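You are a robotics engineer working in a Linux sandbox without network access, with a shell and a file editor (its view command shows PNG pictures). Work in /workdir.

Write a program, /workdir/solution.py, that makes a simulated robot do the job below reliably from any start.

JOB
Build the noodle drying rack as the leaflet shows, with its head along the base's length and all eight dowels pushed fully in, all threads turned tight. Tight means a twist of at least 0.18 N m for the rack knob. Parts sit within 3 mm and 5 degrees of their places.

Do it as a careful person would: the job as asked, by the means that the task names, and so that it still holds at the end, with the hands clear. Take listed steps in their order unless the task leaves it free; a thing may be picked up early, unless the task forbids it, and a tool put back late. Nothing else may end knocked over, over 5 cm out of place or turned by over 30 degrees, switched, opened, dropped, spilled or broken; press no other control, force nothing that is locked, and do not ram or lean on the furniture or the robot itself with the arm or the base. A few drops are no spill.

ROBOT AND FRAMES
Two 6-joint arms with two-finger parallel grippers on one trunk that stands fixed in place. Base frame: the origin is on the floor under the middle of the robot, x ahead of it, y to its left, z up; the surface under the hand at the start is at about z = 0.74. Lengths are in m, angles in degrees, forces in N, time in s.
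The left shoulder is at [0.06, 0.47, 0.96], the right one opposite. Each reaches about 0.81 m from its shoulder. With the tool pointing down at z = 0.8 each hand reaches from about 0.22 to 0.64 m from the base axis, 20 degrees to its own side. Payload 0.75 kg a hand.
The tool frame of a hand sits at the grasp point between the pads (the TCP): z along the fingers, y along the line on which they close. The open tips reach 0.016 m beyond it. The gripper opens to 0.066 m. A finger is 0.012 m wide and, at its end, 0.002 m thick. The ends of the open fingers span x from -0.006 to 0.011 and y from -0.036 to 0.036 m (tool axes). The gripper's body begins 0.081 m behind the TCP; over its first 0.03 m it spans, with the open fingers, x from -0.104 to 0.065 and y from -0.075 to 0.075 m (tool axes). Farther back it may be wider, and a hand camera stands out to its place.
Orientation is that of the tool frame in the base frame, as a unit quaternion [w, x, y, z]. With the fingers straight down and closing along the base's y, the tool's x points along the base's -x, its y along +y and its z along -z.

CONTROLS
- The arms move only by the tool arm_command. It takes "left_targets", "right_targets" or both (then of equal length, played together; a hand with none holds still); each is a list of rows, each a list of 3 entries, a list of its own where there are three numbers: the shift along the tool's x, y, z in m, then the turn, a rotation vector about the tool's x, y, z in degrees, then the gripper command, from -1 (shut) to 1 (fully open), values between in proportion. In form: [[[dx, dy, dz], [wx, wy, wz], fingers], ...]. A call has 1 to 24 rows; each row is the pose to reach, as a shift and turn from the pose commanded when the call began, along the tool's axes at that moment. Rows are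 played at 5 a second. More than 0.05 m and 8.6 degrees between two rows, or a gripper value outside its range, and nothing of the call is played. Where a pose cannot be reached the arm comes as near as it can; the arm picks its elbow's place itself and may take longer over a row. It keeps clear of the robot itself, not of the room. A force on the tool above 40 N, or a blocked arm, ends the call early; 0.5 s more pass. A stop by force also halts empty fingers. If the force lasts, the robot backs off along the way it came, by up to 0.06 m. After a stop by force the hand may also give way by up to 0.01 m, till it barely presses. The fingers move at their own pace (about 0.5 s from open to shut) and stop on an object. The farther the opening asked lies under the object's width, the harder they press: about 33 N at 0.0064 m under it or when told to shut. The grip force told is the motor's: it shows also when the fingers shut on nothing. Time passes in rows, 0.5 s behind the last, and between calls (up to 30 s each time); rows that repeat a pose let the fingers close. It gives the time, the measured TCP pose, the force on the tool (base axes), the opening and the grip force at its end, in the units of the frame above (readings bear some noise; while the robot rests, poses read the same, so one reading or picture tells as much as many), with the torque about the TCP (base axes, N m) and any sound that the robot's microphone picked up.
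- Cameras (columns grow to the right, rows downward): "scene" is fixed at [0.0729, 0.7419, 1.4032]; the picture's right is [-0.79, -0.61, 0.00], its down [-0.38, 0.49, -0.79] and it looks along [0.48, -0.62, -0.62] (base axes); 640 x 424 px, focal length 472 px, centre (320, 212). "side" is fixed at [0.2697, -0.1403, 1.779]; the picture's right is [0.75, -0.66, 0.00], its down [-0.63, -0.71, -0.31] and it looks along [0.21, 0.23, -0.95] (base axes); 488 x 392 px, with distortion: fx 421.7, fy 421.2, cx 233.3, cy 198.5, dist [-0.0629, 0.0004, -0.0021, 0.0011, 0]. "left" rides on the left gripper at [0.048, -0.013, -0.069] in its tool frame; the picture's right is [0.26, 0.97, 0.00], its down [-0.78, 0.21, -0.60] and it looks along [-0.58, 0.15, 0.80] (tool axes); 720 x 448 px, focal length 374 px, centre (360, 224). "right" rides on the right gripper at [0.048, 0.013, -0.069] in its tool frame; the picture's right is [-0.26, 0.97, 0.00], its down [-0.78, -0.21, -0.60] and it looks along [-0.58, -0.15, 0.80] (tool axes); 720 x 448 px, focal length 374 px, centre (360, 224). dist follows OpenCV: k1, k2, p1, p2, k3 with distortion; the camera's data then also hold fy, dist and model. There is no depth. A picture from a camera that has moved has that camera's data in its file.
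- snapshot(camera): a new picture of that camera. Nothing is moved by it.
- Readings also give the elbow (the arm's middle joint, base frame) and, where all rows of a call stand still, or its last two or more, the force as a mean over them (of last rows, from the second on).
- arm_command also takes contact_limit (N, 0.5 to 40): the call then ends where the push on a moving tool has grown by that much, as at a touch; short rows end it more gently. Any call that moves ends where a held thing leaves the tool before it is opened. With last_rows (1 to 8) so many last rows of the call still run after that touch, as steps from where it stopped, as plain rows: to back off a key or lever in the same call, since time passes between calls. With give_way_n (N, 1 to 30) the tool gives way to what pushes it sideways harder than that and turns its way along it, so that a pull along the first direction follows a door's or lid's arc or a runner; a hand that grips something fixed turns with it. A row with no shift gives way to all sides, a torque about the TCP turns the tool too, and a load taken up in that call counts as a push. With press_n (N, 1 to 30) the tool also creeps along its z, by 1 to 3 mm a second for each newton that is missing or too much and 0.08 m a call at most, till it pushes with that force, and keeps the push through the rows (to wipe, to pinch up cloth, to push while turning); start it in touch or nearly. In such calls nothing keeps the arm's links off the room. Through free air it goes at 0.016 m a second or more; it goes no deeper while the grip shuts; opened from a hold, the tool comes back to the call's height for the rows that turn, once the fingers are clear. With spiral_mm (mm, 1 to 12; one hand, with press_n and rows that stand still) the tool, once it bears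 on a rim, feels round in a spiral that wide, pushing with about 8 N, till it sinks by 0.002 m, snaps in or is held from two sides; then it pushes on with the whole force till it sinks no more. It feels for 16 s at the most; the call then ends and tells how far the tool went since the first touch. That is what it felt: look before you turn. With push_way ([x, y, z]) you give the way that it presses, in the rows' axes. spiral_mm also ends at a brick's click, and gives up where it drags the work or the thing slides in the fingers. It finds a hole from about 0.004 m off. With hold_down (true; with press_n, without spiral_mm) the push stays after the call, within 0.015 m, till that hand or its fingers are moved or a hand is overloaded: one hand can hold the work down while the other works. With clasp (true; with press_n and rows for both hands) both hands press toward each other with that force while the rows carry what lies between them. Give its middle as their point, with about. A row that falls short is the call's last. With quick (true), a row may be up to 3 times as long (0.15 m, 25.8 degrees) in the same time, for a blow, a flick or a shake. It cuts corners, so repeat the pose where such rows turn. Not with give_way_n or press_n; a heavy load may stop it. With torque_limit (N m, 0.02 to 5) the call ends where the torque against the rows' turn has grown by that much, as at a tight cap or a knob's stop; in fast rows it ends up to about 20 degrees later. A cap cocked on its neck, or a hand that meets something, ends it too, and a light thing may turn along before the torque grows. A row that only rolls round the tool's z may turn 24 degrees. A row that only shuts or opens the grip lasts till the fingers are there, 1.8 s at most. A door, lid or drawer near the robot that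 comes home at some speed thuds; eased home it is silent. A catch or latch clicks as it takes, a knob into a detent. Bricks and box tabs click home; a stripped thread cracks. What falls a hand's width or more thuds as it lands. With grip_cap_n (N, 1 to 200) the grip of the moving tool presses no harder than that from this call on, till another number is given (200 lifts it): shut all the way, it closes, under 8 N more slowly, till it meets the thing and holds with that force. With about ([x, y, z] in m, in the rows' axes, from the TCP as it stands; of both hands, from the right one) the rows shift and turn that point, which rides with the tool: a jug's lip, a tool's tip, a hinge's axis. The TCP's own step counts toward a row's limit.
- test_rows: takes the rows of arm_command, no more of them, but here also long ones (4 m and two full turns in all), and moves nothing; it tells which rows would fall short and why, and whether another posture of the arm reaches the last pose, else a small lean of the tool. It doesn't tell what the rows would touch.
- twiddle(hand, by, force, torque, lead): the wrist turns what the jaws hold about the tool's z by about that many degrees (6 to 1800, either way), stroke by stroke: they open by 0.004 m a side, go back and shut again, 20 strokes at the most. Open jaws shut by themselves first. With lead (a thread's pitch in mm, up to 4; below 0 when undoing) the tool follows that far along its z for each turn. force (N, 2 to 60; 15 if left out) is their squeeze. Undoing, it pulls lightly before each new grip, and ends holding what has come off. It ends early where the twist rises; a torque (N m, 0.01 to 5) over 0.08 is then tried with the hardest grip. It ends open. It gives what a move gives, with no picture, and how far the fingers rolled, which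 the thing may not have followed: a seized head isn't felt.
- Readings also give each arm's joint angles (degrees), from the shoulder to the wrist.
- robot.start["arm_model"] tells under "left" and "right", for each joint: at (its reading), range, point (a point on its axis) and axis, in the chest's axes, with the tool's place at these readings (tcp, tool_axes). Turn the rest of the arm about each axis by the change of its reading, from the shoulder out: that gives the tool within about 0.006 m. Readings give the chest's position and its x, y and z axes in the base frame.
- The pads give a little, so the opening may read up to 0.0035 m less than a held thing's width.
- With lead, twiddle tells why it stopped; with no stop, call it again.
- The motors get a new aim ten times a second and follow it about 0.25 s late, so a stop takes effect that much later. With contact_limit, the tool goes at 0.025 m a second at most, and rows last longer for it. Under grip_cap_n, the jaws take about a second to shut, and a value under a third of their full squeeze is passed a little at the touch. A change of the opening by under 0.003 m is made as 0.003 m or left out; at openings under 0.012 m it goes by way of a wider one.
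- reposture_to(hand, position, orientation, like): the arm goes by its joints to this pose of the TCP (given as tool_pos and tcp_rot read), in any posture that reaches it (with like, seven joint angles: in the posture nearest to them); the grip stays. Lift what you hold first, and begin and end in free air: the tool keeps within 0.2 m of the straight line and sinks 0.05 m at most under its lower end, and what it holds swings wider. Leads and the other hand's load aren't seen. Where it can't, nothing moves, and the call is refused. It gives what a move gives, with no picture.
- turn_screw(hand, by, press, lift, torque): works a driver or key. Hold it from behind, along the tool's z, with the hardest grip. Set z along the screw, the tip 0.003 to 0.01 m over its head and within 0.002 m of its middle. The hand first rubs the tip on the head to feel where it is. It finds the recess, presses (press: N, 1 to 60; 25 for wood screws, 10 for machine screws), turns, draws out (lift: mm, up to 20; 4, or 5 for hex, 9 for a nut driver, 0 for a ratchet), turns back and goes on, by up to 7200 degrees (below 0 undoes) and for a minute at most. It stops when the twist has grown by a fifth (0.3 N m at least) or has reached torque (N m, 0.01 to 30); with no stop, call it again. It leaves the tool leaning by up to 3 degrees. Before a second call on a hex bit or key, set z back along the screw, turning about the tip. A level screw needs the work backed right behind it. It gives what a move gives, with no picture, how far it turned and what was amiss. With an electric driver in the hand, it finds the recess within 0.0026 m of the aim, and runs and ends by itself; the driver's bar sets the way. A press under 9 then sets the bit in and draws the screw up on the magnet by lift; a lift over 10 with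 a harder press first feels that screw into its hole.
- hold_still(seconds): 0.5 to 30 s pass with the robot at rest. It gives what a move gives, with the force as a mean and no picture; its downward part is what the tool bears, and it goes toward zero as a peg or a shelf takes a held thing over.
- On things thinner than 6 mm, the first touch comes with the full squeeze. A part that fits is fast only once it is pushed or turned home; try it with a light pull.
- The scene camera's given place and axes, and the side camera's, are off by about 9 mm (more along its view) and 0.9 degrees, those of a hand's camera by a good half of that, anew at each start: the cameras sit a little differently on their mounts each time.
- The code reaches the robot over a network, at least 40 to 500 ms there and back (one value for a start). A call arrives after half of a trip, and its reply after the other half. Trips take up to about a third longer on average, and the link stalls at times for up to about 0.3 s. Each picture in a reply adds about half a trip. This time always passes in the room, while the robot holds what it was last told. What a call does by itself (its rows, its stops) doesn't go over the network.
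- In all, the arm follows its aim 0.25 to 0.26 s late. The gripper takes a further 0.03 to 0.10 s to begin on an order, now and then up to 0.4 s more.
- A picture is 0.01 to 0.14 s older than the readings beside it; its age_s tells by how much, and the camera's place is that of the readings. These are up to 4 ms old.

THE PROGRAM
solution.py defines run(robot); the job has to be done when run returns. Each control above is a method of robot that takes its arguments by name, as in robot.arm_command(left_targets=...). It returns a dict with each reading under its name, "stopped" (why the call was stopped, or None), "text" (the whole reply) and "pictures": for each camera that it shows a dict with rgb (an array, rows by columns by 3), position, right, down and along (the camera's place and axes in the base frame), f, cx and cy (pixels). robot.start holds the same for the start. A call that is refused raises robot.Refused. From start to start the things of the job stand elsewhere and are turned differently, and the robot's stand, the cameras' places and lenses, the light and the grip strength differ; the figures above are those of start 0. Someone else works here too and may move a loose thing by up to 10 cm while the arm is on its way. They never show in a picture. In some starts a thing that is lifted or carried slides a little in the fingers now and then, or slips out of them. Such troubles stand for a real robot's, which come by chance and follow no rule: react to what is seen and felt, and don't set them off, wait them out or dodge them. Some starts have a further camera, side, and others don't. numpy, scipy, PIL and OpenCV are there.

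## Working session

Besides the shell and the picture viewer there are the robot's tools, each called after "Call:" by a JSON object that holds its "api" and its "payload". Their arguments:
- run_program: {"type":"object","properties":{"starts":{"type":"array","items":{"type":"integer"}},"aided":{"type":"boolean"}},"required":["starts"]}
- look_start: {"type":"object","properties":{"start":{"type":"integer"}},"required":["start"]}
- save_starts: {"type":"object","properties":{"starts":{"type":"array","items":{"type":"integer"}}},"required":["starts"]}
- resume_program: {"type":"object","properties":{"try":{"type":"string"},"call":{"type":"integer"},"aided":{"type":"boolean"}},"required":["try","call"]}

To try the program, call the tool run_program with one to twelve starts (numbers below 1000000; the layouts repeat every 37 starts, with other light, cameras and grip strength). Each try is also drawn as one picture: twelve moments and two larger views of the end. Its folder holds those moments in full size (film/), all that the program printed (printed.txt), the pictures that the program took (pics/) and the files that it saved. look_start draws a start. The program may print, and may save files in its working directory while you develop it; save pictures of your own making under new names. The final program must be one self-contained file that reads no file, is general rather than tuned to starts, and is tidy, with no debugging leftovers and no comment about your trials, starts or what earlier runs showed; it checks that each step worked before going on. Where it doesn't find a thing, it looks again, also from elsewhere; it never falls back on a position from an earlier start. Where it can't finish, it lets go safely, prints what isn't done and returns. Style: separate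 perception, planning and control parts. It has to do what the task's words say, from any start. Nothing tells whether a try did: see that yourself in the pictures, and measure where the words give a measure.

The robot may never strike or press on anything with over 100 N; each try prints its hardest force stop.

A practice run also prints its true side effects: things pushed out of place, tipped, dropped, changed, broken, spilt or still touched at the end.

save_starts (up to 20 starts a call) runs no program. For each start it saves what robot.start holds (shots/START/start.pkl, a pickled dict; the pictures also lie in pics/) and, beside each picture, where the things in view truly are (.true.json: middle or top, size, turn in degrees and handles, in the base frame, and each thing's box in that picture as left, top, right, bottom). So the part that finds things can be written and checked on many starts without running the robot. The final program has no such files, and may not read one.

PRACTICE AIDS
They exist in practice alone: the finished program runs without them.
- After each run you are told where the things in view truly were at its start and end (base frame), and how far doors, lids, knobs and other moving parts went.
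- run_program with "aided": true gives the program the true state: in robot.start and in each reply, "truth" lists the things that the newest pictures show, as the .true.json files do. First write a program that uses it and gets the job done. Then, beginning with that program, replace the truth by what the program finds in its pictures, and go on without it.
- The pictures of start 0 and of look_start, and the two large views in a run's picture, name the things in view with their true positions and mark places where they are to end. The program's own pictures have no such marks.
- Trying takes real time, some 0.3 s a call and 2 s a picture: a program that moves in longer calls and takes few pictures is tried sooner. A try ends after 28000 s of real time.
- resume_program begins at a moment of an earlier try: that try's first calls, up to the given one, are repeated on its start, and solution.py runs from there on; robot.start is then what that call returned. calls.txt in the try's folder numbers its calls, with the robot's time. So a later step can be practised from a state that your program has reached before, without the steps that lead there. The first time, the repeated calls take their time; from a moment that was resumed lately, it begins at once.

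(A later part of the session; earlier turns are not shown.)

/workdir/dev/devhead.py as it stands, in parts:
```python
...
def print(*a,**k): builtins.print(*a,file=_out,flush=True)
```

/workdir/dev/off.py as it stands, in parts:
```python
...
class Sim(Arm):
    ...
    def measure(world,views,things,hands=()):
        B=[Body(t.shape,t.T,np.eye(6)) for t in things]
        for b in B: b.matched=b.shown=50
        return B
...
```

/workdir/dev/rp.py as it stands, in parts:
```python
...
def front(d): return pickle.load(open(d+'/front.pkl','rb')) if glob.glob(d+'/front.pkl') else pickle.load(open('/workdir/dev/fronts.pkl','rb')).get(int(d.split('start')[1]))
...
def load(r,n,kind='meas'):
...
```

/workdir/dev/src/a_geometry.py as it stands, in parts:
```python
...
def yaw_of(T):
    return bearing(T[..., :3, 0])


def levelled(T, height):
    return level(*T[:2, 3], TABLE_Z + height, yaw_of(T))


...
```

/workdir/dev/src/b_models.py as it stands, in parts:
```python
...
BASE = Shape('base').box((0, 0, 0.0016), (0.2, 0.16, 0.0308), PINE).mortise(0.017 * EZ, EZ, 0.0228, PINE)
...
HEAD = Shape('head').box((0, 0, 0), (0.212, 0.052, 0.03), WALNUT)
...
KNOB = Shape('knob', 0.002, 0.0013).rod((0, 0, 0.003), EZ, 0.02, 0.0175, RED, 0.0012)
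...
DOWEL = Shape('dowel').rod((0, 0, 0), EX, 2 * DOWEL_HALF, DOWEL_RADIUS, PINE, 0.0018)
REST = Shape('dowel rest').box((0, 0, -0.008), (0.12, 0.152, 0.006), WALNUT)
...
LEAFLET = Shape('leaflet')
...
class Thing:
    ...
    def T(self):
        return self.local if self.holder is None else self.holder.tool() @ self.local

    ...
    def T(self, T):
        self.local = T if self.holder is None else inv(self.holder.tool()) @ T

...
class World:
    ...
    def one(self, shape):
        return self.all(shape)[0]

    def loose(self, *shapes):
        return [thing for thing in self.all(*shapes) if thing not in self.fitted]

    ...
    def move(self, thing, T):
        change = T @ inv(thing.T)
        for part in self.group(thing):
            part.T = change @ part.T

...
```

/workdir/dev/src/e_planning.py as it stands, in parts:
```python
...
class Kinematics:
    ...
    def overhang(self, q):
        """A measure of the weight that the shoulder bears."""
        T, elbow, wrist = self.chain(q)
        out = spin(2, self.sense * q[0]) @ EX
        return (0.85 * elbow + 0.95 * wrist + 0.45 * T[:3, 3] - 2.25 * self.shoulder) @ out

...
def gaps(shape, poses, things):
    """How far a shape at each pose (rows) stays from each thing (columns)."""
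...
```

```bash
cd /workdir/dev; sed -n 300,520p src/g_job.py; cat devhead.py e3.py rp.py t32.py
```

```text
        if offset is None:
            self.world.lose(part)
        if offset is None or offset[0] > slack or offset[1] > 0.007:
            raise Trouble(f'the {part.name} is not in its place')
        part.T = seat.place()
        self.world.fitted.append(part)

    def bring_within_reach(self):
        """Slides the base, by its post, to where the arms can do the rest."""
        world, base = self.world, self.world.one(BASE)
        for slides_made in range(6):
            base.T = nearest_turn(base.T, HALF_TURNS, np.eye(4))
            world.one(POST).T = base.T @ POST_ON_BASE
            way, in_the_way = plan_station(world, 1.5 + 0.7 * slides_made)
            if way is None:
                return
            head = Thing(HEAD, way[-1] @ POST_ON_BASE @ HEAD_ON_POST)
            seats = {HEAD: head_seat(Thing(POST, way[-1] @ POST_ON_BASE)), KNOB: knob_seat(head)}
            for part in in_the_way:
                with suppress(NoPlan):
                    self.set_aside(part, seats[part.shape], [Thing(BASE, T) for T in way[::2]])
            grasp, way = plan_base_slide(world, way)
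            if not grasp:
                raise NoPlan('no hand can slide the base')
            self.slide(base, grasp, way)
        raise Trouble('the base does not get to its place')

    def twist_knob(self, twist, off_axis=0.0):
        """Lets a hand twist the knob, with the pads so far to the side of its axis."""
        head, knob, opening = self.world.one(HEAD), self.world.one(KNOB), GRIPS[KNOB].opening
        arm = min(self.arms, key=lambda arm: twisting_cost(arm, head.T))
        self.park(self.world.other(arm))
        self.go(arm, before_knob(arm, head.T))
        self.locate([self.cameras[arm].view()], [head, knob])
        tool = over_knob(arm, head.T) @ pose(p=-off_axis * EX)
        arm.opening = opening
        try:
            arm.settle(backed(over_knob(arm, head.T, 8), 0.03), 0.0015)
            arm.settle(tool, 0.0008, 0.006)
            twist(arm, arm.solve(tool), opening - 0.005)
        finally:
            arm.relax()
            arm.set_opening(opening)
            arm.roll(0)
            arm.glide(before_knob(arm, head.T), 0.008)
        return arm

    def tighten_knob(self, seat):
        """Screws the knob down, then tight. If it resists before it is down, it has jammed and is undone."""
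        world, knob = self.world, self.world.one(KNOB)
        arm = self.twist_knob(screw_down)
        knob.T = seat.place(-THREAD_TRAVEL / 2)
        views = self.watch(world.other(arm), seat.leading_end(), [knob, seat.parent], [seat.way] * 2)
        offset = self.inspect(seat, knob, [*views, self.cameras[arm].view()])
        if offset is None:
            raise Trouble('the knob is not seen well')
        if offset[0] > 0.002 - THREAD_TRAVEL:
            self.twist_knob(unscrew)
            raise Trouble('the knob jammed on its thread')
        knob.T = seat.place(-THREAD_TRAVEL)
        self.twist_knob(screw_tight, PAD_MIDDLE)

    @contextmanager
    def backed_up(self, backer, seat):
        """Keeps a hand's fingertips against the head, opposite a seat."""
        choice = plan_backing(self.world, backer, seat)
        self.go(backer, shifted(backed(backing_poses(seat)[choice], 0.04), 0.02 * seat.way))
        head, = measure(self.world, [self.cameras[backer].view()], [seat.parent], self.world.other(backer).hand())
        if not head.confirmed():
            raise Trouble(f'the {backer.side} hand does not see the head')
        tool = head.T @ inv(seat.parent.T) @ backing_poses(seat)[choice]
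        backer.opening = BACKING_OPENING
        try:
            backer.settle(shifted(tool, 0.007 * seat.way), 0.002)
            backer.settle(tool, 0.001, 0.003)
            yield
        finally:
            backer.glide(shifted(backer.tool(), 0.015 * seat.way + 0.04 * EZ), 0.01)

    def push_in(self, dowel, seat):
        """Pushes a dowel home, with the other hand holding against it. The hand lets go only if
        it gets there; if not, it draws the dowel back."""
        arm, backer = dowel.holder, self.world.other(dowel.holder)
        backing = backer.tool()

        def short():
            return seat.offset(dowel.T)[0] - backer.short_of(backing) @ seat.way

        try:
            if short() > seat.depth:
                self.line_up(dowel, seat)
                self.advance(dowel, seat, seat.depth - 0.005)
            for _ in range(4):
                before = short()
                press_between(arm, backer, seat.way, before, before - seat.depth + 0.007)
                if not 0.005 < short() < before - 0.002:
                    break
            if short() > 0.005:
                raise Trouble('the dowel did not go into its hole')
        except Trouble:
            if dowel.holder:
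                self.back_out(dowel, seat)
            raise
        dowel.hand_over(None)
        dowel.T, seat.part = seat.place(), dowel
        self.world.fitted.append(dowel)
        arm.set_opening(GRIPS[DOWEL].opening)

    def push_again(self, arm, seat):
        """Takes hold of the dowel that sticks in a seat and pushes it further."""
        dowel, grip = seat.part, GRIPS[DOWEL]
        self.go(arm, backed(dowel.T @ grip.holds[0], 0.04))
        with self.backed_up(self.world.other(arm), seat):
            self.pinch(arm, dowel.T @ grip.holds[0], grip, dowel)
            self.world.fitted.remove(dowel)
            seat.part = None
            dowel.hand_over(arm)
            self.push_in(dowel, seat)
        self.draw_back(arm)

    def check_dowel(self, arm, seat):
        """Tells whether the dowel that sticks in a seat is fully in. It takes two views that
        agree to say that it is not."""
        world, dowel, across, shorts = self.world, seat.part, [seat.way] * 3, []
        self.park(world.other(arm))
        for _ in range(5):
            views = self.watch(arm, seat.place(0.025)[:3, 3], [dowel, seat.parent], across)
            across.append(unit(dowel.T[:3, 3] - views[0].T[:3, 3]))
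            self.locate(views, [seat.parent])
            short = stand_out(world, views, seat)
            if short is None:
                continue
            if short < 0.0012 or any(abs(short - earlier) < 0.002 for earlier in shorts):
                dowel.T = seat.place(max(short, 0))
                return short < 0.0012
            shorts.append(short)
        if shorts:
            raise Trouble("the dowel's end is not seen well")
        seat.part = None
        world.fitted.remove(dowel)
        world.lose(dowel)
        raise Trouble('the dowel does not stick in its hole')

    def fit_dowel(self, seat, later_seats):
        world = self.world
        arm = next(arm for arm in self.arms if arm.side in seat.sides)
        if not seat.part:
            held = [dowel for dowel in world.all(DOWEL) if dowel.holder]
            dowel = held[0] if held else plan_dowels(world, [seat, *later_seats])[1]
            self.fetch(dowel, seat)
            self.present(dowel, seat, 1)
            with self.backed_up(world.other(arm), seat):
                self.push_in(dowel, seat)
            self.draw_back(arm)
        if not self.check_dowel(arm, seat):
            self.push_again(arm, seat)
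            if not self.check_dowel(arm, seat):
                raise Trouble('the dowel is not fully in')

    # ---------------------------------------------------------------- the order of work

    def steps(self):
        world = self.world
        yield 'looking over the table', self.survey
        yield 'finding all parts', self.find_all
        seat = post_seat(world.one(BASE))
        yield 'the post into the base', lambda: self.fit_part(seat)
        yield 'the base within reach', self.bring_within_reach
        seat = head_seat(world.one(POST))
        yield 'the head onto the post', lambda: self.fit_part(seat)
        seat = knob_seat(world.one(HEAD))
        yield 'the knob onto the stud', lambda: self.fit_part(seat)
        yield 'the knob tight', lambda: self.tighten_knob(seat)
        orders = [[dowel_seat(world.one(HEAD), face, along) for face, along in product(faces, HOLES_ALONG_HEAD)]
                  for faces in ((1, -1), (-1, 1))]
        seats = min(orders, key=lambda seats: plan_dowels(world, seats)[0])
        while seats:
            seat = seats.pop(0)
            yield seat.name, lambda: self.fit_dowel(seat, seats)
        yield 'the hands clear', self.park_all

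    def give_up(self):
        """Puts down what the hands hold and takes them out of the way."""
        for arm in self.arms * 2:
            with suppress(Trouble):
                self.check_holds()
                if self.world.held(arm):
                    self.set_aside(self.world.held(arm))
                self.park(arm)

    def run(self):
        for name, step in self.steps():
            for _ in range(7):
                with suppress(Trouble):
                    self.check_holds()
                try:
                    if self.world.lost:
                        self.find_all()
                    step()
                    break
                except Trouble as trouble:
                    print(f'{name}: {trouble}')
            else:
                self.give_up()
                print(f'Not done: {name} and all that follows it.')
                return
        print('The rack is built.')


def run(robot):
    Job(robot).run()
# ---- development only
import pickle
np.set_printoptions(precision=2,suppress=True,linewidth=200)
LOG=[]
_call=Link.call
def _logged(self,name,**a):
    r=_call(self,name,**a)
    LOG.append((name,a,{k:v for k,v in r.items() if k!='pictures'}))
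    odd=[l for l in r.get('text','').split('\n') if any(w in l.lower() for w in('sound','thud','crack','click','heard','slid','left the'))]
    if odd: print('   TEXT',len(LOG),odd)
    return r
Link.call=_logged
def truth(link,name):
    for _,_,r in LOG[::-1]+[(0,0,link.robot.start)]:
        if 'truth' in r:
            t=[x for x in r['truth'] if x['name']==name]
            if t: return t
def brief(r):
    keep=[l for l in r['text'].split('\n') if not any(l.startswith(k) for k in('t:','left_','right_','chest','left joints','right joints','truth'))]
    return f"t={r.get('t')} stopped={r['stopped']} "+' | '.join(keep)[:400]
import builtins
_out=open('out.txt','w')
def say(*a): builtins.print(*a)
def print(*a,**k): builtins.print(*a,file=_out,flush=True)
import os,sys,time,traceback
CFG=eval(open('/workdir/dev/cfg.txt').read())
SH={x.name:x for x in World.COUNTS}; TN={'base':'rack base','post':'rack post','head':'rack head','knob':'rack knob'}
CALL0=[0]; MEAS=[]
def n(): return CALL0[0]+len(LOG)
def wstate(W):
    pickle.dump(W.front,open('front.pkl','wb'))
    return [(t.name,t.T,t.local,t.holder and t.holder.side,t in W.fitted and 1+W.fitted.index(t),t in W.lost) for t in W.things]
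def tr(thing):
    r=LOG[-1][2].get('truth',[]) if LOG else []
    for _,_,r in LOG[::-1][:6]:
        c=[x for x in r.get('truth',[]) if x['name']==TN.get(thing.name,thing.name)]
        if c:
            x=min(c,key=lambda x:norm(np.array(x['centre'])-thing.T[:3,3]))
            if norm(np.array(x['centre'])-thing.T[:3,3])<.025: return np.array(x['centre'])
_view=Camera.view
def view(self):
    v=_view(self); v.n=n(); v.tag=f'{n():04d}_{self.arm.side}'
    pickle.dump((cv2.imencode('.png',np.clip(v.rgb,0,255).astype(np.uint8))[1],v.f,v.centre,v.motors,self.arm.gap(),self.arm.side),open(f'view_{v.n}.pkl','wb')); return v
Camera.view=view
_measure=measure
def measure(world,views,things,hands=()):
    B=_measure(world,views,things,hands)
    pickle.dump((wstate(world),[(v.n,v.T) for v in views],[world.things.index(t) for t in things],[T for _,T in hands],{a.side:(a.offsets,a.mount,a.gap(),a.tool()) for a in world.arms}),open(f'meas_{n()}.pkl','wb'))
    out=[]
    for t,b in list(zip(things,B))[:2]:
        d=difference(b.T,t.T); out.append(f'{t.name} {b.matched}/{b.shown}x{sum(b.crosswise)}/{len(b.crosswise)} d={(d[:3]*1000).round(1)} {norm(d[3:]):.1f}deg')
    if len(things)==2 and tr(things[0]) is not None and tr(things[1]) is not None: out.append(f'relerr {(1000*(B[1].T[:3,3]-B[0].T[:3,3]-tr(things[1])+tr(things[0]))).round(1)}')
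    print(f'   [{n()}] measure',*out); return B
_command=command
def command(aims,**o):
    try: _command(aims,**o)
    except Trouble as e: print(f'   [{n()}] STOP',e); raise
def wrapm(cls,name,fmt):
    f=getattr(cls,name)
    def g(*a,**k):
        n0=n(); r=f(*a,**k); print(f'   [{n0}-{n()}] {name}',fmt(r,*a)); return r
    setattr(cls,name,g)
wrapm(Job,'take',lambda r,j,g:f'{g.thing.name} {g.arm.side} cost {g.cost:.1f} gap {g.arm.gap()}')
wrapm(Job,'advance',lambda r,j,p,s,short,*k:f'want {short*1000:.0f} got {np.array(s.offset(p.T))*1000}')
wrapm(Job,'inspect',lambda r,*a:r and np.array(r)*1000)
wrapm(Job,'set_aside',lambda r,j,t,*a:f'{t.name} {t.T[:3,3]}')
wrapm(Job,'slide',lambda r,j,t,g,w:f'{t.name} {g.arm.side} {w[-1,:2,3]} -> {t.T[:2,3]} {yaw_of(t.T):.0f}')
wrapm(Job,'present',lambda r,j,p,s,l:np.array(s.offset(p.T))*1000)
wrapm(Job,'check_dowel',lambda r,j,a,s:f'{r} {s.offset(s.part.T)[0]*1000:.1f}')
_fm=find_missing
def find_missing(world,views):
    _fm(world,views); print(f'   [{n()}] find_missing: still',{s.name:world.missing(s) for s in world.COUNTS if world.missing(s)})
    pickle.dump((wstate(world),[(v.n,v.T) for v in views],[],[],{a.side:(a.offsets,a.mount,a.gap(),a.tool()) for a in world.arms}),open(f'find_{n()}.pkl','wb'))
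_drag=drag
def drag(arm,tools):
    _drag(arm,tools); r=arm.link.call('snapshot',camera='scene'); print('   drag end',arm.short_of(tools[-1])*1000,[(x['name'],x['centre'],x['yaw'],x['tilt']) for x in r.get('truth',[]) if x['name'] in('rack base','rack post')])
_wig=wiggle
def wiggle(arm,r):
    z=arm.tool()[2,3]; _wig(arm,r); print(f'      wiggle {r} sank {1000*(z-arm.tool()[2,3]):.1f}')
_press=press_between
def press_between(a,b,way,*k):
    global command
    seq=[]; worst=np.zeros(3); c=command; T=[a.tool(),b.tool()]; R=np.array([way,np.cross(EZ,way),EZ])
    def cc(aims,**o):
        c(aims,**o)
        D=[R@difference(x.tool(),t)[:3]*1000 for x,t in zip((a,b),T)]; L=sys._getframe(1).f_locals; seq.append(f"{L['force']:.0f}:{D[0][0]-D[1][0]:.1f}"); worst[:]=np.maximum(worst,[norm(D[0][1:]),norm(D[1][1:]),abs(D[1][0])])
    command=cc
    try: _press(a,b,way,*k)
    finally: command=c
    print(f'   [{n()}] press {k[0]*1000:.1f} |',*seq,'| drift',worst.round(1))
_roll=Arm.roll
def roll(self,angle,*k,**o):
    try: _roll(self,angle,*k,**o)
    finally:
        if angle not in(-150,0) and abs(self.rolled()-140)>1: print(f'      roll {angle:.1f} at {self.rolled():.1f} gap {self.gap()} twist {self.twist():.2f}')
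Arm.roll=roll
_gbj=Arm.go_by_joints
def gbj(self,aim):
    q0=self.motors(); t=self.link.readings['t']
    try: _gbj(self,aim)
    except Trouble as e: print('   JUMP refused',e); raise
    if np.abs(q0-aim).max()>4: print(f'   [{n()}] jump',q0.round(0),aim.round(0),'off',(self.motors()-aim).round(1),round(self.link.readings['t']-t,1))
Arm.go_by_joints=gbj
_cal=calibrate
def calibrate(arms,S):
    r=_cal(arms,S); print('   calibrate',len(S),np.percentile(r,[50,90,100])); return r
def run(robot):
    first=0
    if CFG.get('resume') and robot.start['t']>0:
        st0,first,CALL0[0],arms,ws=pickle.load(open(CFG['resume'],'rb')); now=robot.start; robot.start={**now,**st0}
    else: st0={k:robot.start[k] for k in('arm_model','chest position')}
    J=Job(robot); W=J.world; A={a.side:a for a in J.arms}
    if first:
        for a,x in zip(J.arms,arms): a.offsets,a.mount,a.aim,a.trim,a.opening,J.cameras[a].casts,J.overviews[a]=x
        for name,T,local,h,fitted,lost in ws:
            t=Thing(SH[name],local); t.holder=A.get(h); W.things.append(t); W.fitted+=[t]*(fitted>0); t.k=fitted; W.lost+=[t]*lost
        W.fitted.sort(key=lambda t:t.k); d=os.path.dirname(CFG['resume'])
        W.front=pickle.load(open(d+'/front.pkl','rb')) if os.path.exists(d+'/front.pkl') else pickle.load(open('/workdir/dev/fronts.pkl','rb'))[int(d.split('start')[1])]
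    if first>7:
        global plan_dowels
        _pd=plan_dowels; h=W.one(HEAD); side='left' if (inv(h.T)@[t for t in W.fitted if t.shape is DOWEL][0].T)[1,3]>0 else 'right'
        plan_dowels=lambda w,seats:(side not in seats[0].sides,None) if len(seats)==8 else _pd(w,seats)
    steps=J.steps; t0=time.time()
    def logged():
        for i,(name,step) in enumerate(steps()):
            if i<first: continue
            pickle.dump((st0,i,n(),[(a.offsets,a.mount,a.aim,a.trim,a.opening,J.cameras[a].casts,J.overviews[a]) for a in J.arms],wstate(W)),open(f'state_{i}.pkl','wb'))
            if i>CFG.get('last',99): return
            print(f'== {i} {name} call {n()} t={J.arms[0].link.readings["t"]} real {time.time()-t0:.0f}')
            yield name,step
    J.steps=logged
    try: J.run()
    except Exception: print(traceback.format_exc()); say('CRASH')
    pickle.dump((st0,LOG),open('log.pkl','wb'))
    say(f'calls {n()} real {time.time()-t0:.0f}',*[l.strip()[:90]+' |' for l in open('out.txt') if l[0] not in ' ='][-8:])
# replay of saved measurements
from dv import *
SH={x.name:x for x in World.COUNTS}
def rundir(r):
    r,_,s=str(r).partition(':'); return glob.glob(f'/workdir/runs/{int(r):03d}_start'+(s or '*'))[0]
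def front(d): return pickle.load(open(d+'/front.pkl','rb')) if glob.glob(d+'/front.pkl') else pickle.load(open('/workdir/dev/fronts.pkl','rb')).get(int(d.split('start')[1]))
class StillArm(Arm):
    def motors(s): return s.q
    def gap(s): return s.g
def load(r,n,kind='meas'):
    d=rundir(r); ws,vs,idx,hands,arms=pickle.load(open(f'{d}/{kind}_{n}.pkl','rb'))
    st0=pickle.load(open(sorted(glob.glob(d+'/state_*.pkl'))[0],'rb'))[0]
    link=ReplayLink(st0); A={}
    for h in('left','right'):
        a=A[h]=StillArm(link,h); a.offsets,a.mount,a.g,T=arms[h]; a.q=a.kin.inverse(T)-a.offsets
    W=World(list(A.values())); W.front=front(d)
    for name,T,local,h,fitted,lost in ws:
        t=Thing(SH[name],local); t.holder=A.get(h); W.things.append(t); W.fitted+=[t]*(fitted>0); W.lost+=[t]*lost
    V=[]
    for k,T in vs:
        png,f,c,m,g,side=pickle.load(open(f'{d}/view_{k}.pkl','rb')); a=A[side]; q,g0=a.q,a.g; a.q,a.g=m,g
        v=View(a,dict(rgb=cv2.imdecode(png,1),f=f,cx=c[0]+.5,cy=c[1]+.5),np.zeros(3)); v.n=k; a.q,a.g=q,g0; V.append(v)
    things=[W.things[i] for i in idx]
    H=[h for a in W.arms for h in a.hand() if any(np.abs(h[1]-T).max()<1e-4 for T in hands)]
    return W,V,things,H
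def crop(im,v,p,half=60,scale=1.5):
    c=((v.project(p)+.5)*scale).astype(int); h=int(half*scale); im=np.pad(im,((h,h),(h,h),(0,0)))
    c=np.clip(c,0,[im.shape[1]-2*h,im.shape[0]-2*h]); return im[c[1]:c[1]+2*h,c[0]:c[0]+2*h]
def gam(im,g=.6): return (255*(im/255.)**g).astype(np.uint8)
def state(r,i):
    d=rundir(r); st0,_,n,arms,ws=pickle.load(open(f'{d}/state_{i}.pkl','rb')); link=ReplayLink(st0); A={}
    for h,x in zip(('left','right'),arms):
        a=A[h]=StillArm(link,h); a.offsets,a.mount,a.aim,a.trim,a.opening=x[:5]; a.q=a.aim; a.g=a.opening or .011
    W=World(list(A.values())); W.front=front(d)
    for name,T,local,h,fitted,lost in ws:
        t=Thing(SH[name],local); t.holder=A.get(h); W.things.append(t); W.fitted+=[t]*(fitted>0); W.lost+=[t]*lost
    return W
from rp import *
W=state('42:0',3); b=W.one(BASE); b.T=nearest_turn(b.T,HALF_TURNS,np.eye(4)); W.one(POST).T=b.T@POST_ON_BASE
for t in W.things:
    if t.shape is not DOWEL: print(t.name,t.T[:3,3].round(3),round(float(yaw_of(t.T))))
print('front',W.front[:3,3])
G=plan_station.__globals__; r0=G['relay_cost']
def rc(w,h,s,m):
    c=r0(w,h,s,m); print('  relay',s[:2,3].round(3),round(float(yaw_of(s))),station_costs(w,s[None]).round(1),c); return c
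G['relay_cost']=rc
w,it=plan_station(W,1.5); print(w[-1,:2,3],yaw_of(w[-1]),[t.name for t in it],station_costs(W,w[-1:]))
```

```bash
cd /workdir/dev; cat ../runs/042_start0/out.txt | cut -c1-260 | head -60; cat > t44.py <<'E'
from rp import *
W,V,things,H=load('42:0',141)
B=measure(W,V,things,H)
for t,b in zip(things,B): print(t.name,b.matched,b.shown,b.T[:3,3].round(3),yaw_of(b.T))
for t in W.things: print(t.name,t.T[:3,3].round(3),round(float(yaw_of(t.T))))
print('front',W.front[:3,3],yaw_of(W.front))
b=W.one(BASE); W.move(b,levelled(B[0].T,0.017))
print(W.overhang(BASE,b.T[None]))
print(gaps(BASE,b.T[None],W.loose(DOWEL,REST,LEAFLET,HEAD,KNOB)).round(3))
E
OMP_NUM_THREADS=1 python t44.py; OMP_NUM_THREADS=1 python t31.py 42:0:141 2>&1 | tail -3; cat t31.py
```

```text
== 0 looking over the table call 0 t=0.0 real 0
   calibrate 12 [0.95 1.28 1.47]
   calibrate 12 [0.85 1.3  1.34]
   [50] find_missing: still {}
   calibrate 25 [1.05 1.82 2.16]
== 1 finding all parts call 50 t=108.2 real 151
== 2 the post into the base call 50 t=108.2 real 151
   [53] measure post 52/78x7/7 d=[-0.3 -0.8  0.5] 0.1deg
   [55] measure post 57/79x8/8 d=[0.  0.  0.1] 0.3deg
   [58] measure post 45/46x5/5 d=[ 0.   0.1 -0. ] 0.1deg
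   [50-60] take post left cost 0.7 gap 0.0292
   [62] jump [ 18.  21. 113. -13.   9. -44.] [ 18.  21. 110. -20.  -7. -32.] off [-0.1  0.3  1.  -0.4  0.8  0.5] 1.1
   [69] measure base 229/244x105/109 d=[-0.5  0.7  1.3] 0.1deg post 136/161x12/15 d=[-0.1 -1.4  0.8] 0.4deg relerr [ 1.  -0.5  0.8]
   [60-69] present [44.78  2.56]
      wiggle 0.002 sank 9.9
   [73-75] advance want 19 got [13.59  0.58]
   [75-76] advance want -3 got [0.25 0.92]
   [81] measure base 98/109x62/65 d=[-0.2 -0.9  0.4] 0.3deg post 111/117x8/8 d=[0.5 0.1 0.4] 0.9deg relerr [ 1.1 -0.   0.3]
   [81-81] inspect [0.25 1.19]
== 3 the base within reach call 81 t=186.4 real 215
   [83] jump [  8.  13. 111. -28.  -7.  11.] [  5.   6. 110. -23.   6.  10.] off [ 0.1  2.2  0.9 -0.4 -0.6  0.1] 1.0
   [86] measure head 95/95x20/20 d=[-0.2  0.4  0.4] 0.1deg
   [89] measure head 96/96x20/20 d=[-0.   0.  -0.3] 0.1deg
   [93] measure head 78/78x8/8 d=[ 0.1  0.3 -0.2] 0.1deg
   [81-95] take head right cost 0.7 gap 0.0513
   [81-101] set_aside head [ 0.4  -0.33  0.76]
   [104] measure knob 42/52x39/45 d=[0.5 0.6 0.3] 0.2deg
   [107] measure knob 38/43x35/38 d=[0.2 0.1 0.3] 0.1deg
   [109] measure knob 34/36x31/32 d=[-0.3 -0.2  1. ] 0.1deg
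   [101-111] take knob left cost 1.3 gap 0.0345
   [101-117] set_aside knob [0.35 0.24 0.75]
   [119] jump [ 30.  22. 114. -25.   8. -46.] [ 28.  22. 114. -38.  -8. -23.] off [ 0.2  0.3  0.4  1.3  0.4 -1.4] 1.0
   [121] measure post 59/59x7/7 d=[ 0.9  0.9 -0.1] 0.4deg base 43/43x18/18 d=[ 0.2  0.9 -0.7] 0.5deg relerr [-0.8  0.7 -0.6]
   drag end [5.22 3.15 0.43] [('rack base', [0.367, -0.072, 0.757], -134.0, 0), ('rack post', [0.368, -0.073, 0.876], -43.0, 1)]
   [136] jump [ 60.  26. 104.  52.  -7. -31.] [ 50.  17. 104.  47.   7. -28.] off [ 0.1  2.4 -0.   2.4 -0.3 -2.1] 1.0
   [141] measure base 233/344x64/140 d=[-18.3  16.2   0.6] 6.6deg post 11/88x8/24 d=[2.2 2.7 1. ] 1.1deg
   [117-141] slide base left [ 0.4  -0.08] -> [ 0.38 -0.07] -43
the base within reach: there is no place for the base where the arms can finish the rack
the base within reach: there is no place for the base where the arms can finish the rack
the base within reach: there is no place for the base where the arms can finish the rack
the base within reach: there is no place for the base where the arms can finish the rack
the base within reach: there is no place for the base where the arms can finish the rack
the base within reach: there is no place for the base where the arms can finish the rack
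the base within reach: there is no place for the base where the arms can finish the rack
Not done: the base within reach and all that follows it.
base 233 344 [ 0.376 -0.071  0.758] -43.46858104966757
post 9 86 [ 0.396 -0.085  0.866] 31.074305555160738
base [ 0.394 -0.088  0.757] -37
leaflet [0.676 0.224 0.74 ] 8
dowel rest [ 0.619 -0.214  0.751] 121
dowel rest [0.515 0.348 0.751] 92
head [ 0.4   -0.33   0.755] -30
post [ 0.394 -0.088  0.865] -37
knob [0.351 0.241 0.753] -140
dowel [ 0.669 -0.183  0.764] 121
dowel [ 0.636 -0.203  0.764] 121
dowel [ 0.603 -0.222  0.764] 121
dowel [ 0.568 -0.243  0.764] 121
dowel [0.573 0.351 0.764] 92
dowel [0.535 0.349 0.764] 92
dowel [0.497 0.348 0.764] 92
dowel [0.459 0.346 0.764] 92
front [0.282 0.    0.74 ] 0.0
[0.034]
[[0.227 0.096 0.245 0.083 0.164 0.126 0.104 0.091 0.08  0.304 0.277 0.253 0.233]]
42:0:141 [('base', np.int64(233), np.int64(344), np.int64(64), 140), ('post', np.int64(9), np.int64(86), np.int64(8), 24)]
from rp import *
ims=[];L=[]
for a in sys.argv[1:]:
    r,n=a.rsplit(':',1)
    W,V,th,H=load(r,n); B=measure(W,V,th,H)
    for v in V:
        ims.append(gam(draw(v,B,W.scenery(th)+H,scale=1),.8)); L.append(f'{a} {v.arm.side}')
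    print(a,[(b.shape.name,b.matched,b.shown,sum(b.crosswise),len(b.crosswise)) for b in B])
mont(ims,'/workdir/v/m.jpg',2,1,L)
```

View /workdir/v/m.jpg

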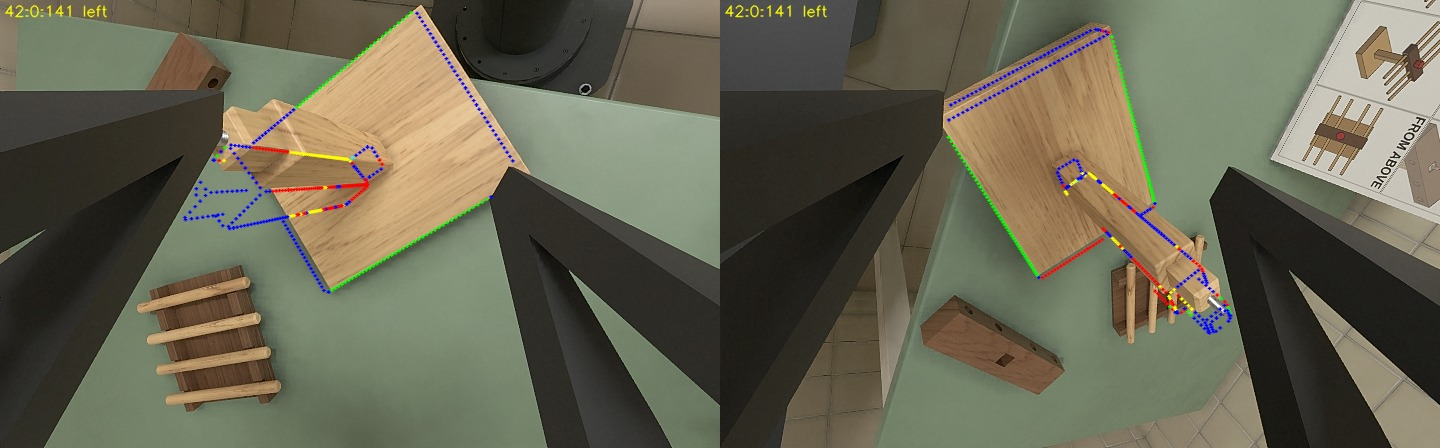

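```bash
cd /workdir/dev; cat t21.py; OMP_NUM_THREADS=1 python t21.py 42:0 left 120 136 'rack base' 'rack post' | cut -c1-330; sed -n 1,200p ../runs/042_start37/out.txt | grep -A3 'drag end' | cut -c1-260
```

```text
from rp import *
r=sys.argv[1]; st0,LOG=pickle.load(open(rundir(r)+'/log.pkl','rb')); side=sys.argv[2]
for i in range(int(sys.argv[3]),int(sys.argv[4])):
    name,a,rep=LOG[i]
    tr=[(x['name'][5:],x['centre'],x['yaw'],x.get('tilt')) for x in rep.get('truth',[]) if x['name'] in sys.argv[5:]]
    print(i+1,name[:5],[k[0]+str(len(v)) for k,v in a.items() if 'targets' in k] or a.get('camera',''),rep.get('t'),rep.get(side+'_tool_pos'),rep.get(side+'_contact_force'),rep.get(side+'_joint angles'),rep.get('stopped') or '',tr if name=='snapshot' else '')
121 snaps left None None None None  [('base', [0.478, 0.086, 0.757], -163.0, 0), ('post', [0.478, 0.086, 0.865], -73.0, 0)]
122 arm_c ['l10'] 277.9 [0.4828, 0.1256, 0.8436] [-7.1, 3.0, 3.0] [25.9, 35.5, 0.0, 108.3, -66.0, -43.5, 38.3]  
123 arm_c ['l9'] 280.3 [0.4919, 0.1007, 0.8289] [-3.4, 2.3, 1.4] [28.5, 39.8, 0.0, 103.0, -64.2, -41.3, 39.0]  
124 arm_c ['l5'] 282.1 [0.4934, 0.1003, 0.8315] [2.2, -1.2, -2.7] [28.6, 39.6, 0.0, 103.1, -63.2, -41.2, 37.8]  
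125 arm_c ['l5'] 283.6 [0.4922, 0.1004, 0.8297] [1.0, -0.1, -0.6] [28.6, 39.7, 0.0, 103.1, -63.6, -41.2, 38.2]  
126 arm_c ['l3'] 285.0 [0.4922, 0.1004, 0.8297] [0.7, -0.6, 0.2] [28.6, 39.7, 0.0, 103.1, -63.6, -41.2, 38.1]  
127 arm_c ['l14'] 288.4 [0.4341, -0.0246, 0.8182] [0.9, 4.3, -0.8] [47.1, 44.2, 0.0, 94.2, -44.4, -26.6, 33.5]  
128 arm_c ['l11'] 291.1 [0.409, -0.0663, 0.8193] [-1.3, 5.9, -3.0] [54.9, 45.7, 0.0, 90.8, -19.6, -20.5, 17.4]  
129 arm_c ['l17'] 295.1 [0.3961, -0.076, 0.8196] [-3.0, 4.5, -0.4] [66.6, 48.1, 0.0, 84.6, 69.8, -29.2, -48.6]  
130 arm_c ['l5'] 296.7 [0.3979, -0.0763, 0.8213] [-2.6, 0.6, -4.2] [66.4, 48.0, 0.0, 84.5, 69.0, -29.1, -47.9]  
131 snaps scene None None None None  [('base', [0.367, -0.072, 0.757], -134.0, 0), ('post', [0.368, -0.073, 0.876], -43.0, 1)]
132 arm_c ['l3'] 297.9 [0.398, -0.0763, 0.8211] [1.1, -2.3, 0.0] [66.3, 48.0, 0.0, 84.5, 69.0, -29.0, -47.8]  
133 arm_c ['l3'] 299.3 [0.3979, -0.0763, 0.8212] [1.4, -2.4, -1.1] [66.3, 48.0, 0.0, 84.5, 68.9, -29.0, -47.7]  
134 arm_c ['l10'] 301.9 [0.354, -0.0438, 0.8477] [2.2, -4.4, -3.1] [69.9, 38.1, 0.0, 98.7, 66.6, -32.9, -42.0]  
135 arm_c ['l10'] 304.5 [0.3608, -0.0209, 0.8912] [3.2, -4.0, -3.4] [60.3, 26.3, 0.0, 104.0, 52.4, -6.4, -31.0]  
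136 repos  305.5 [0.4092, 0.0272, 0.9373] [7.3, -7.9, -5.7] [49.8, 19.3, 0.0, 103.9, 50.1, 7.2, -31.2]  
   drag end [5.39 3.18 1.63] [('rack base', [0.373, -0.078, 0.757], -135.0, 0), ('rack post', [0.373, -0.077, 0.872], -44.0, 0)]
   [137] jump [ 60.  26. 104.  53.  -7. -30.] [ 50.  17. 104.  47.   8. -28.] off [ 0.2  2.4  0.  -0.8 -0.3  1. ] 1.5
   [142] measure base 287/299x119/129 d=[-15.4  13.6  -0.2] 7.1deg post 68/71x11/11 d=[-14.9  13.3  -0.1] 6.1deg relerr [ 0.5 -0.3  0.1]
   [116-142] slide base left [ 0.4  -0.08] -> [ 0.38 -0.07] -44
```

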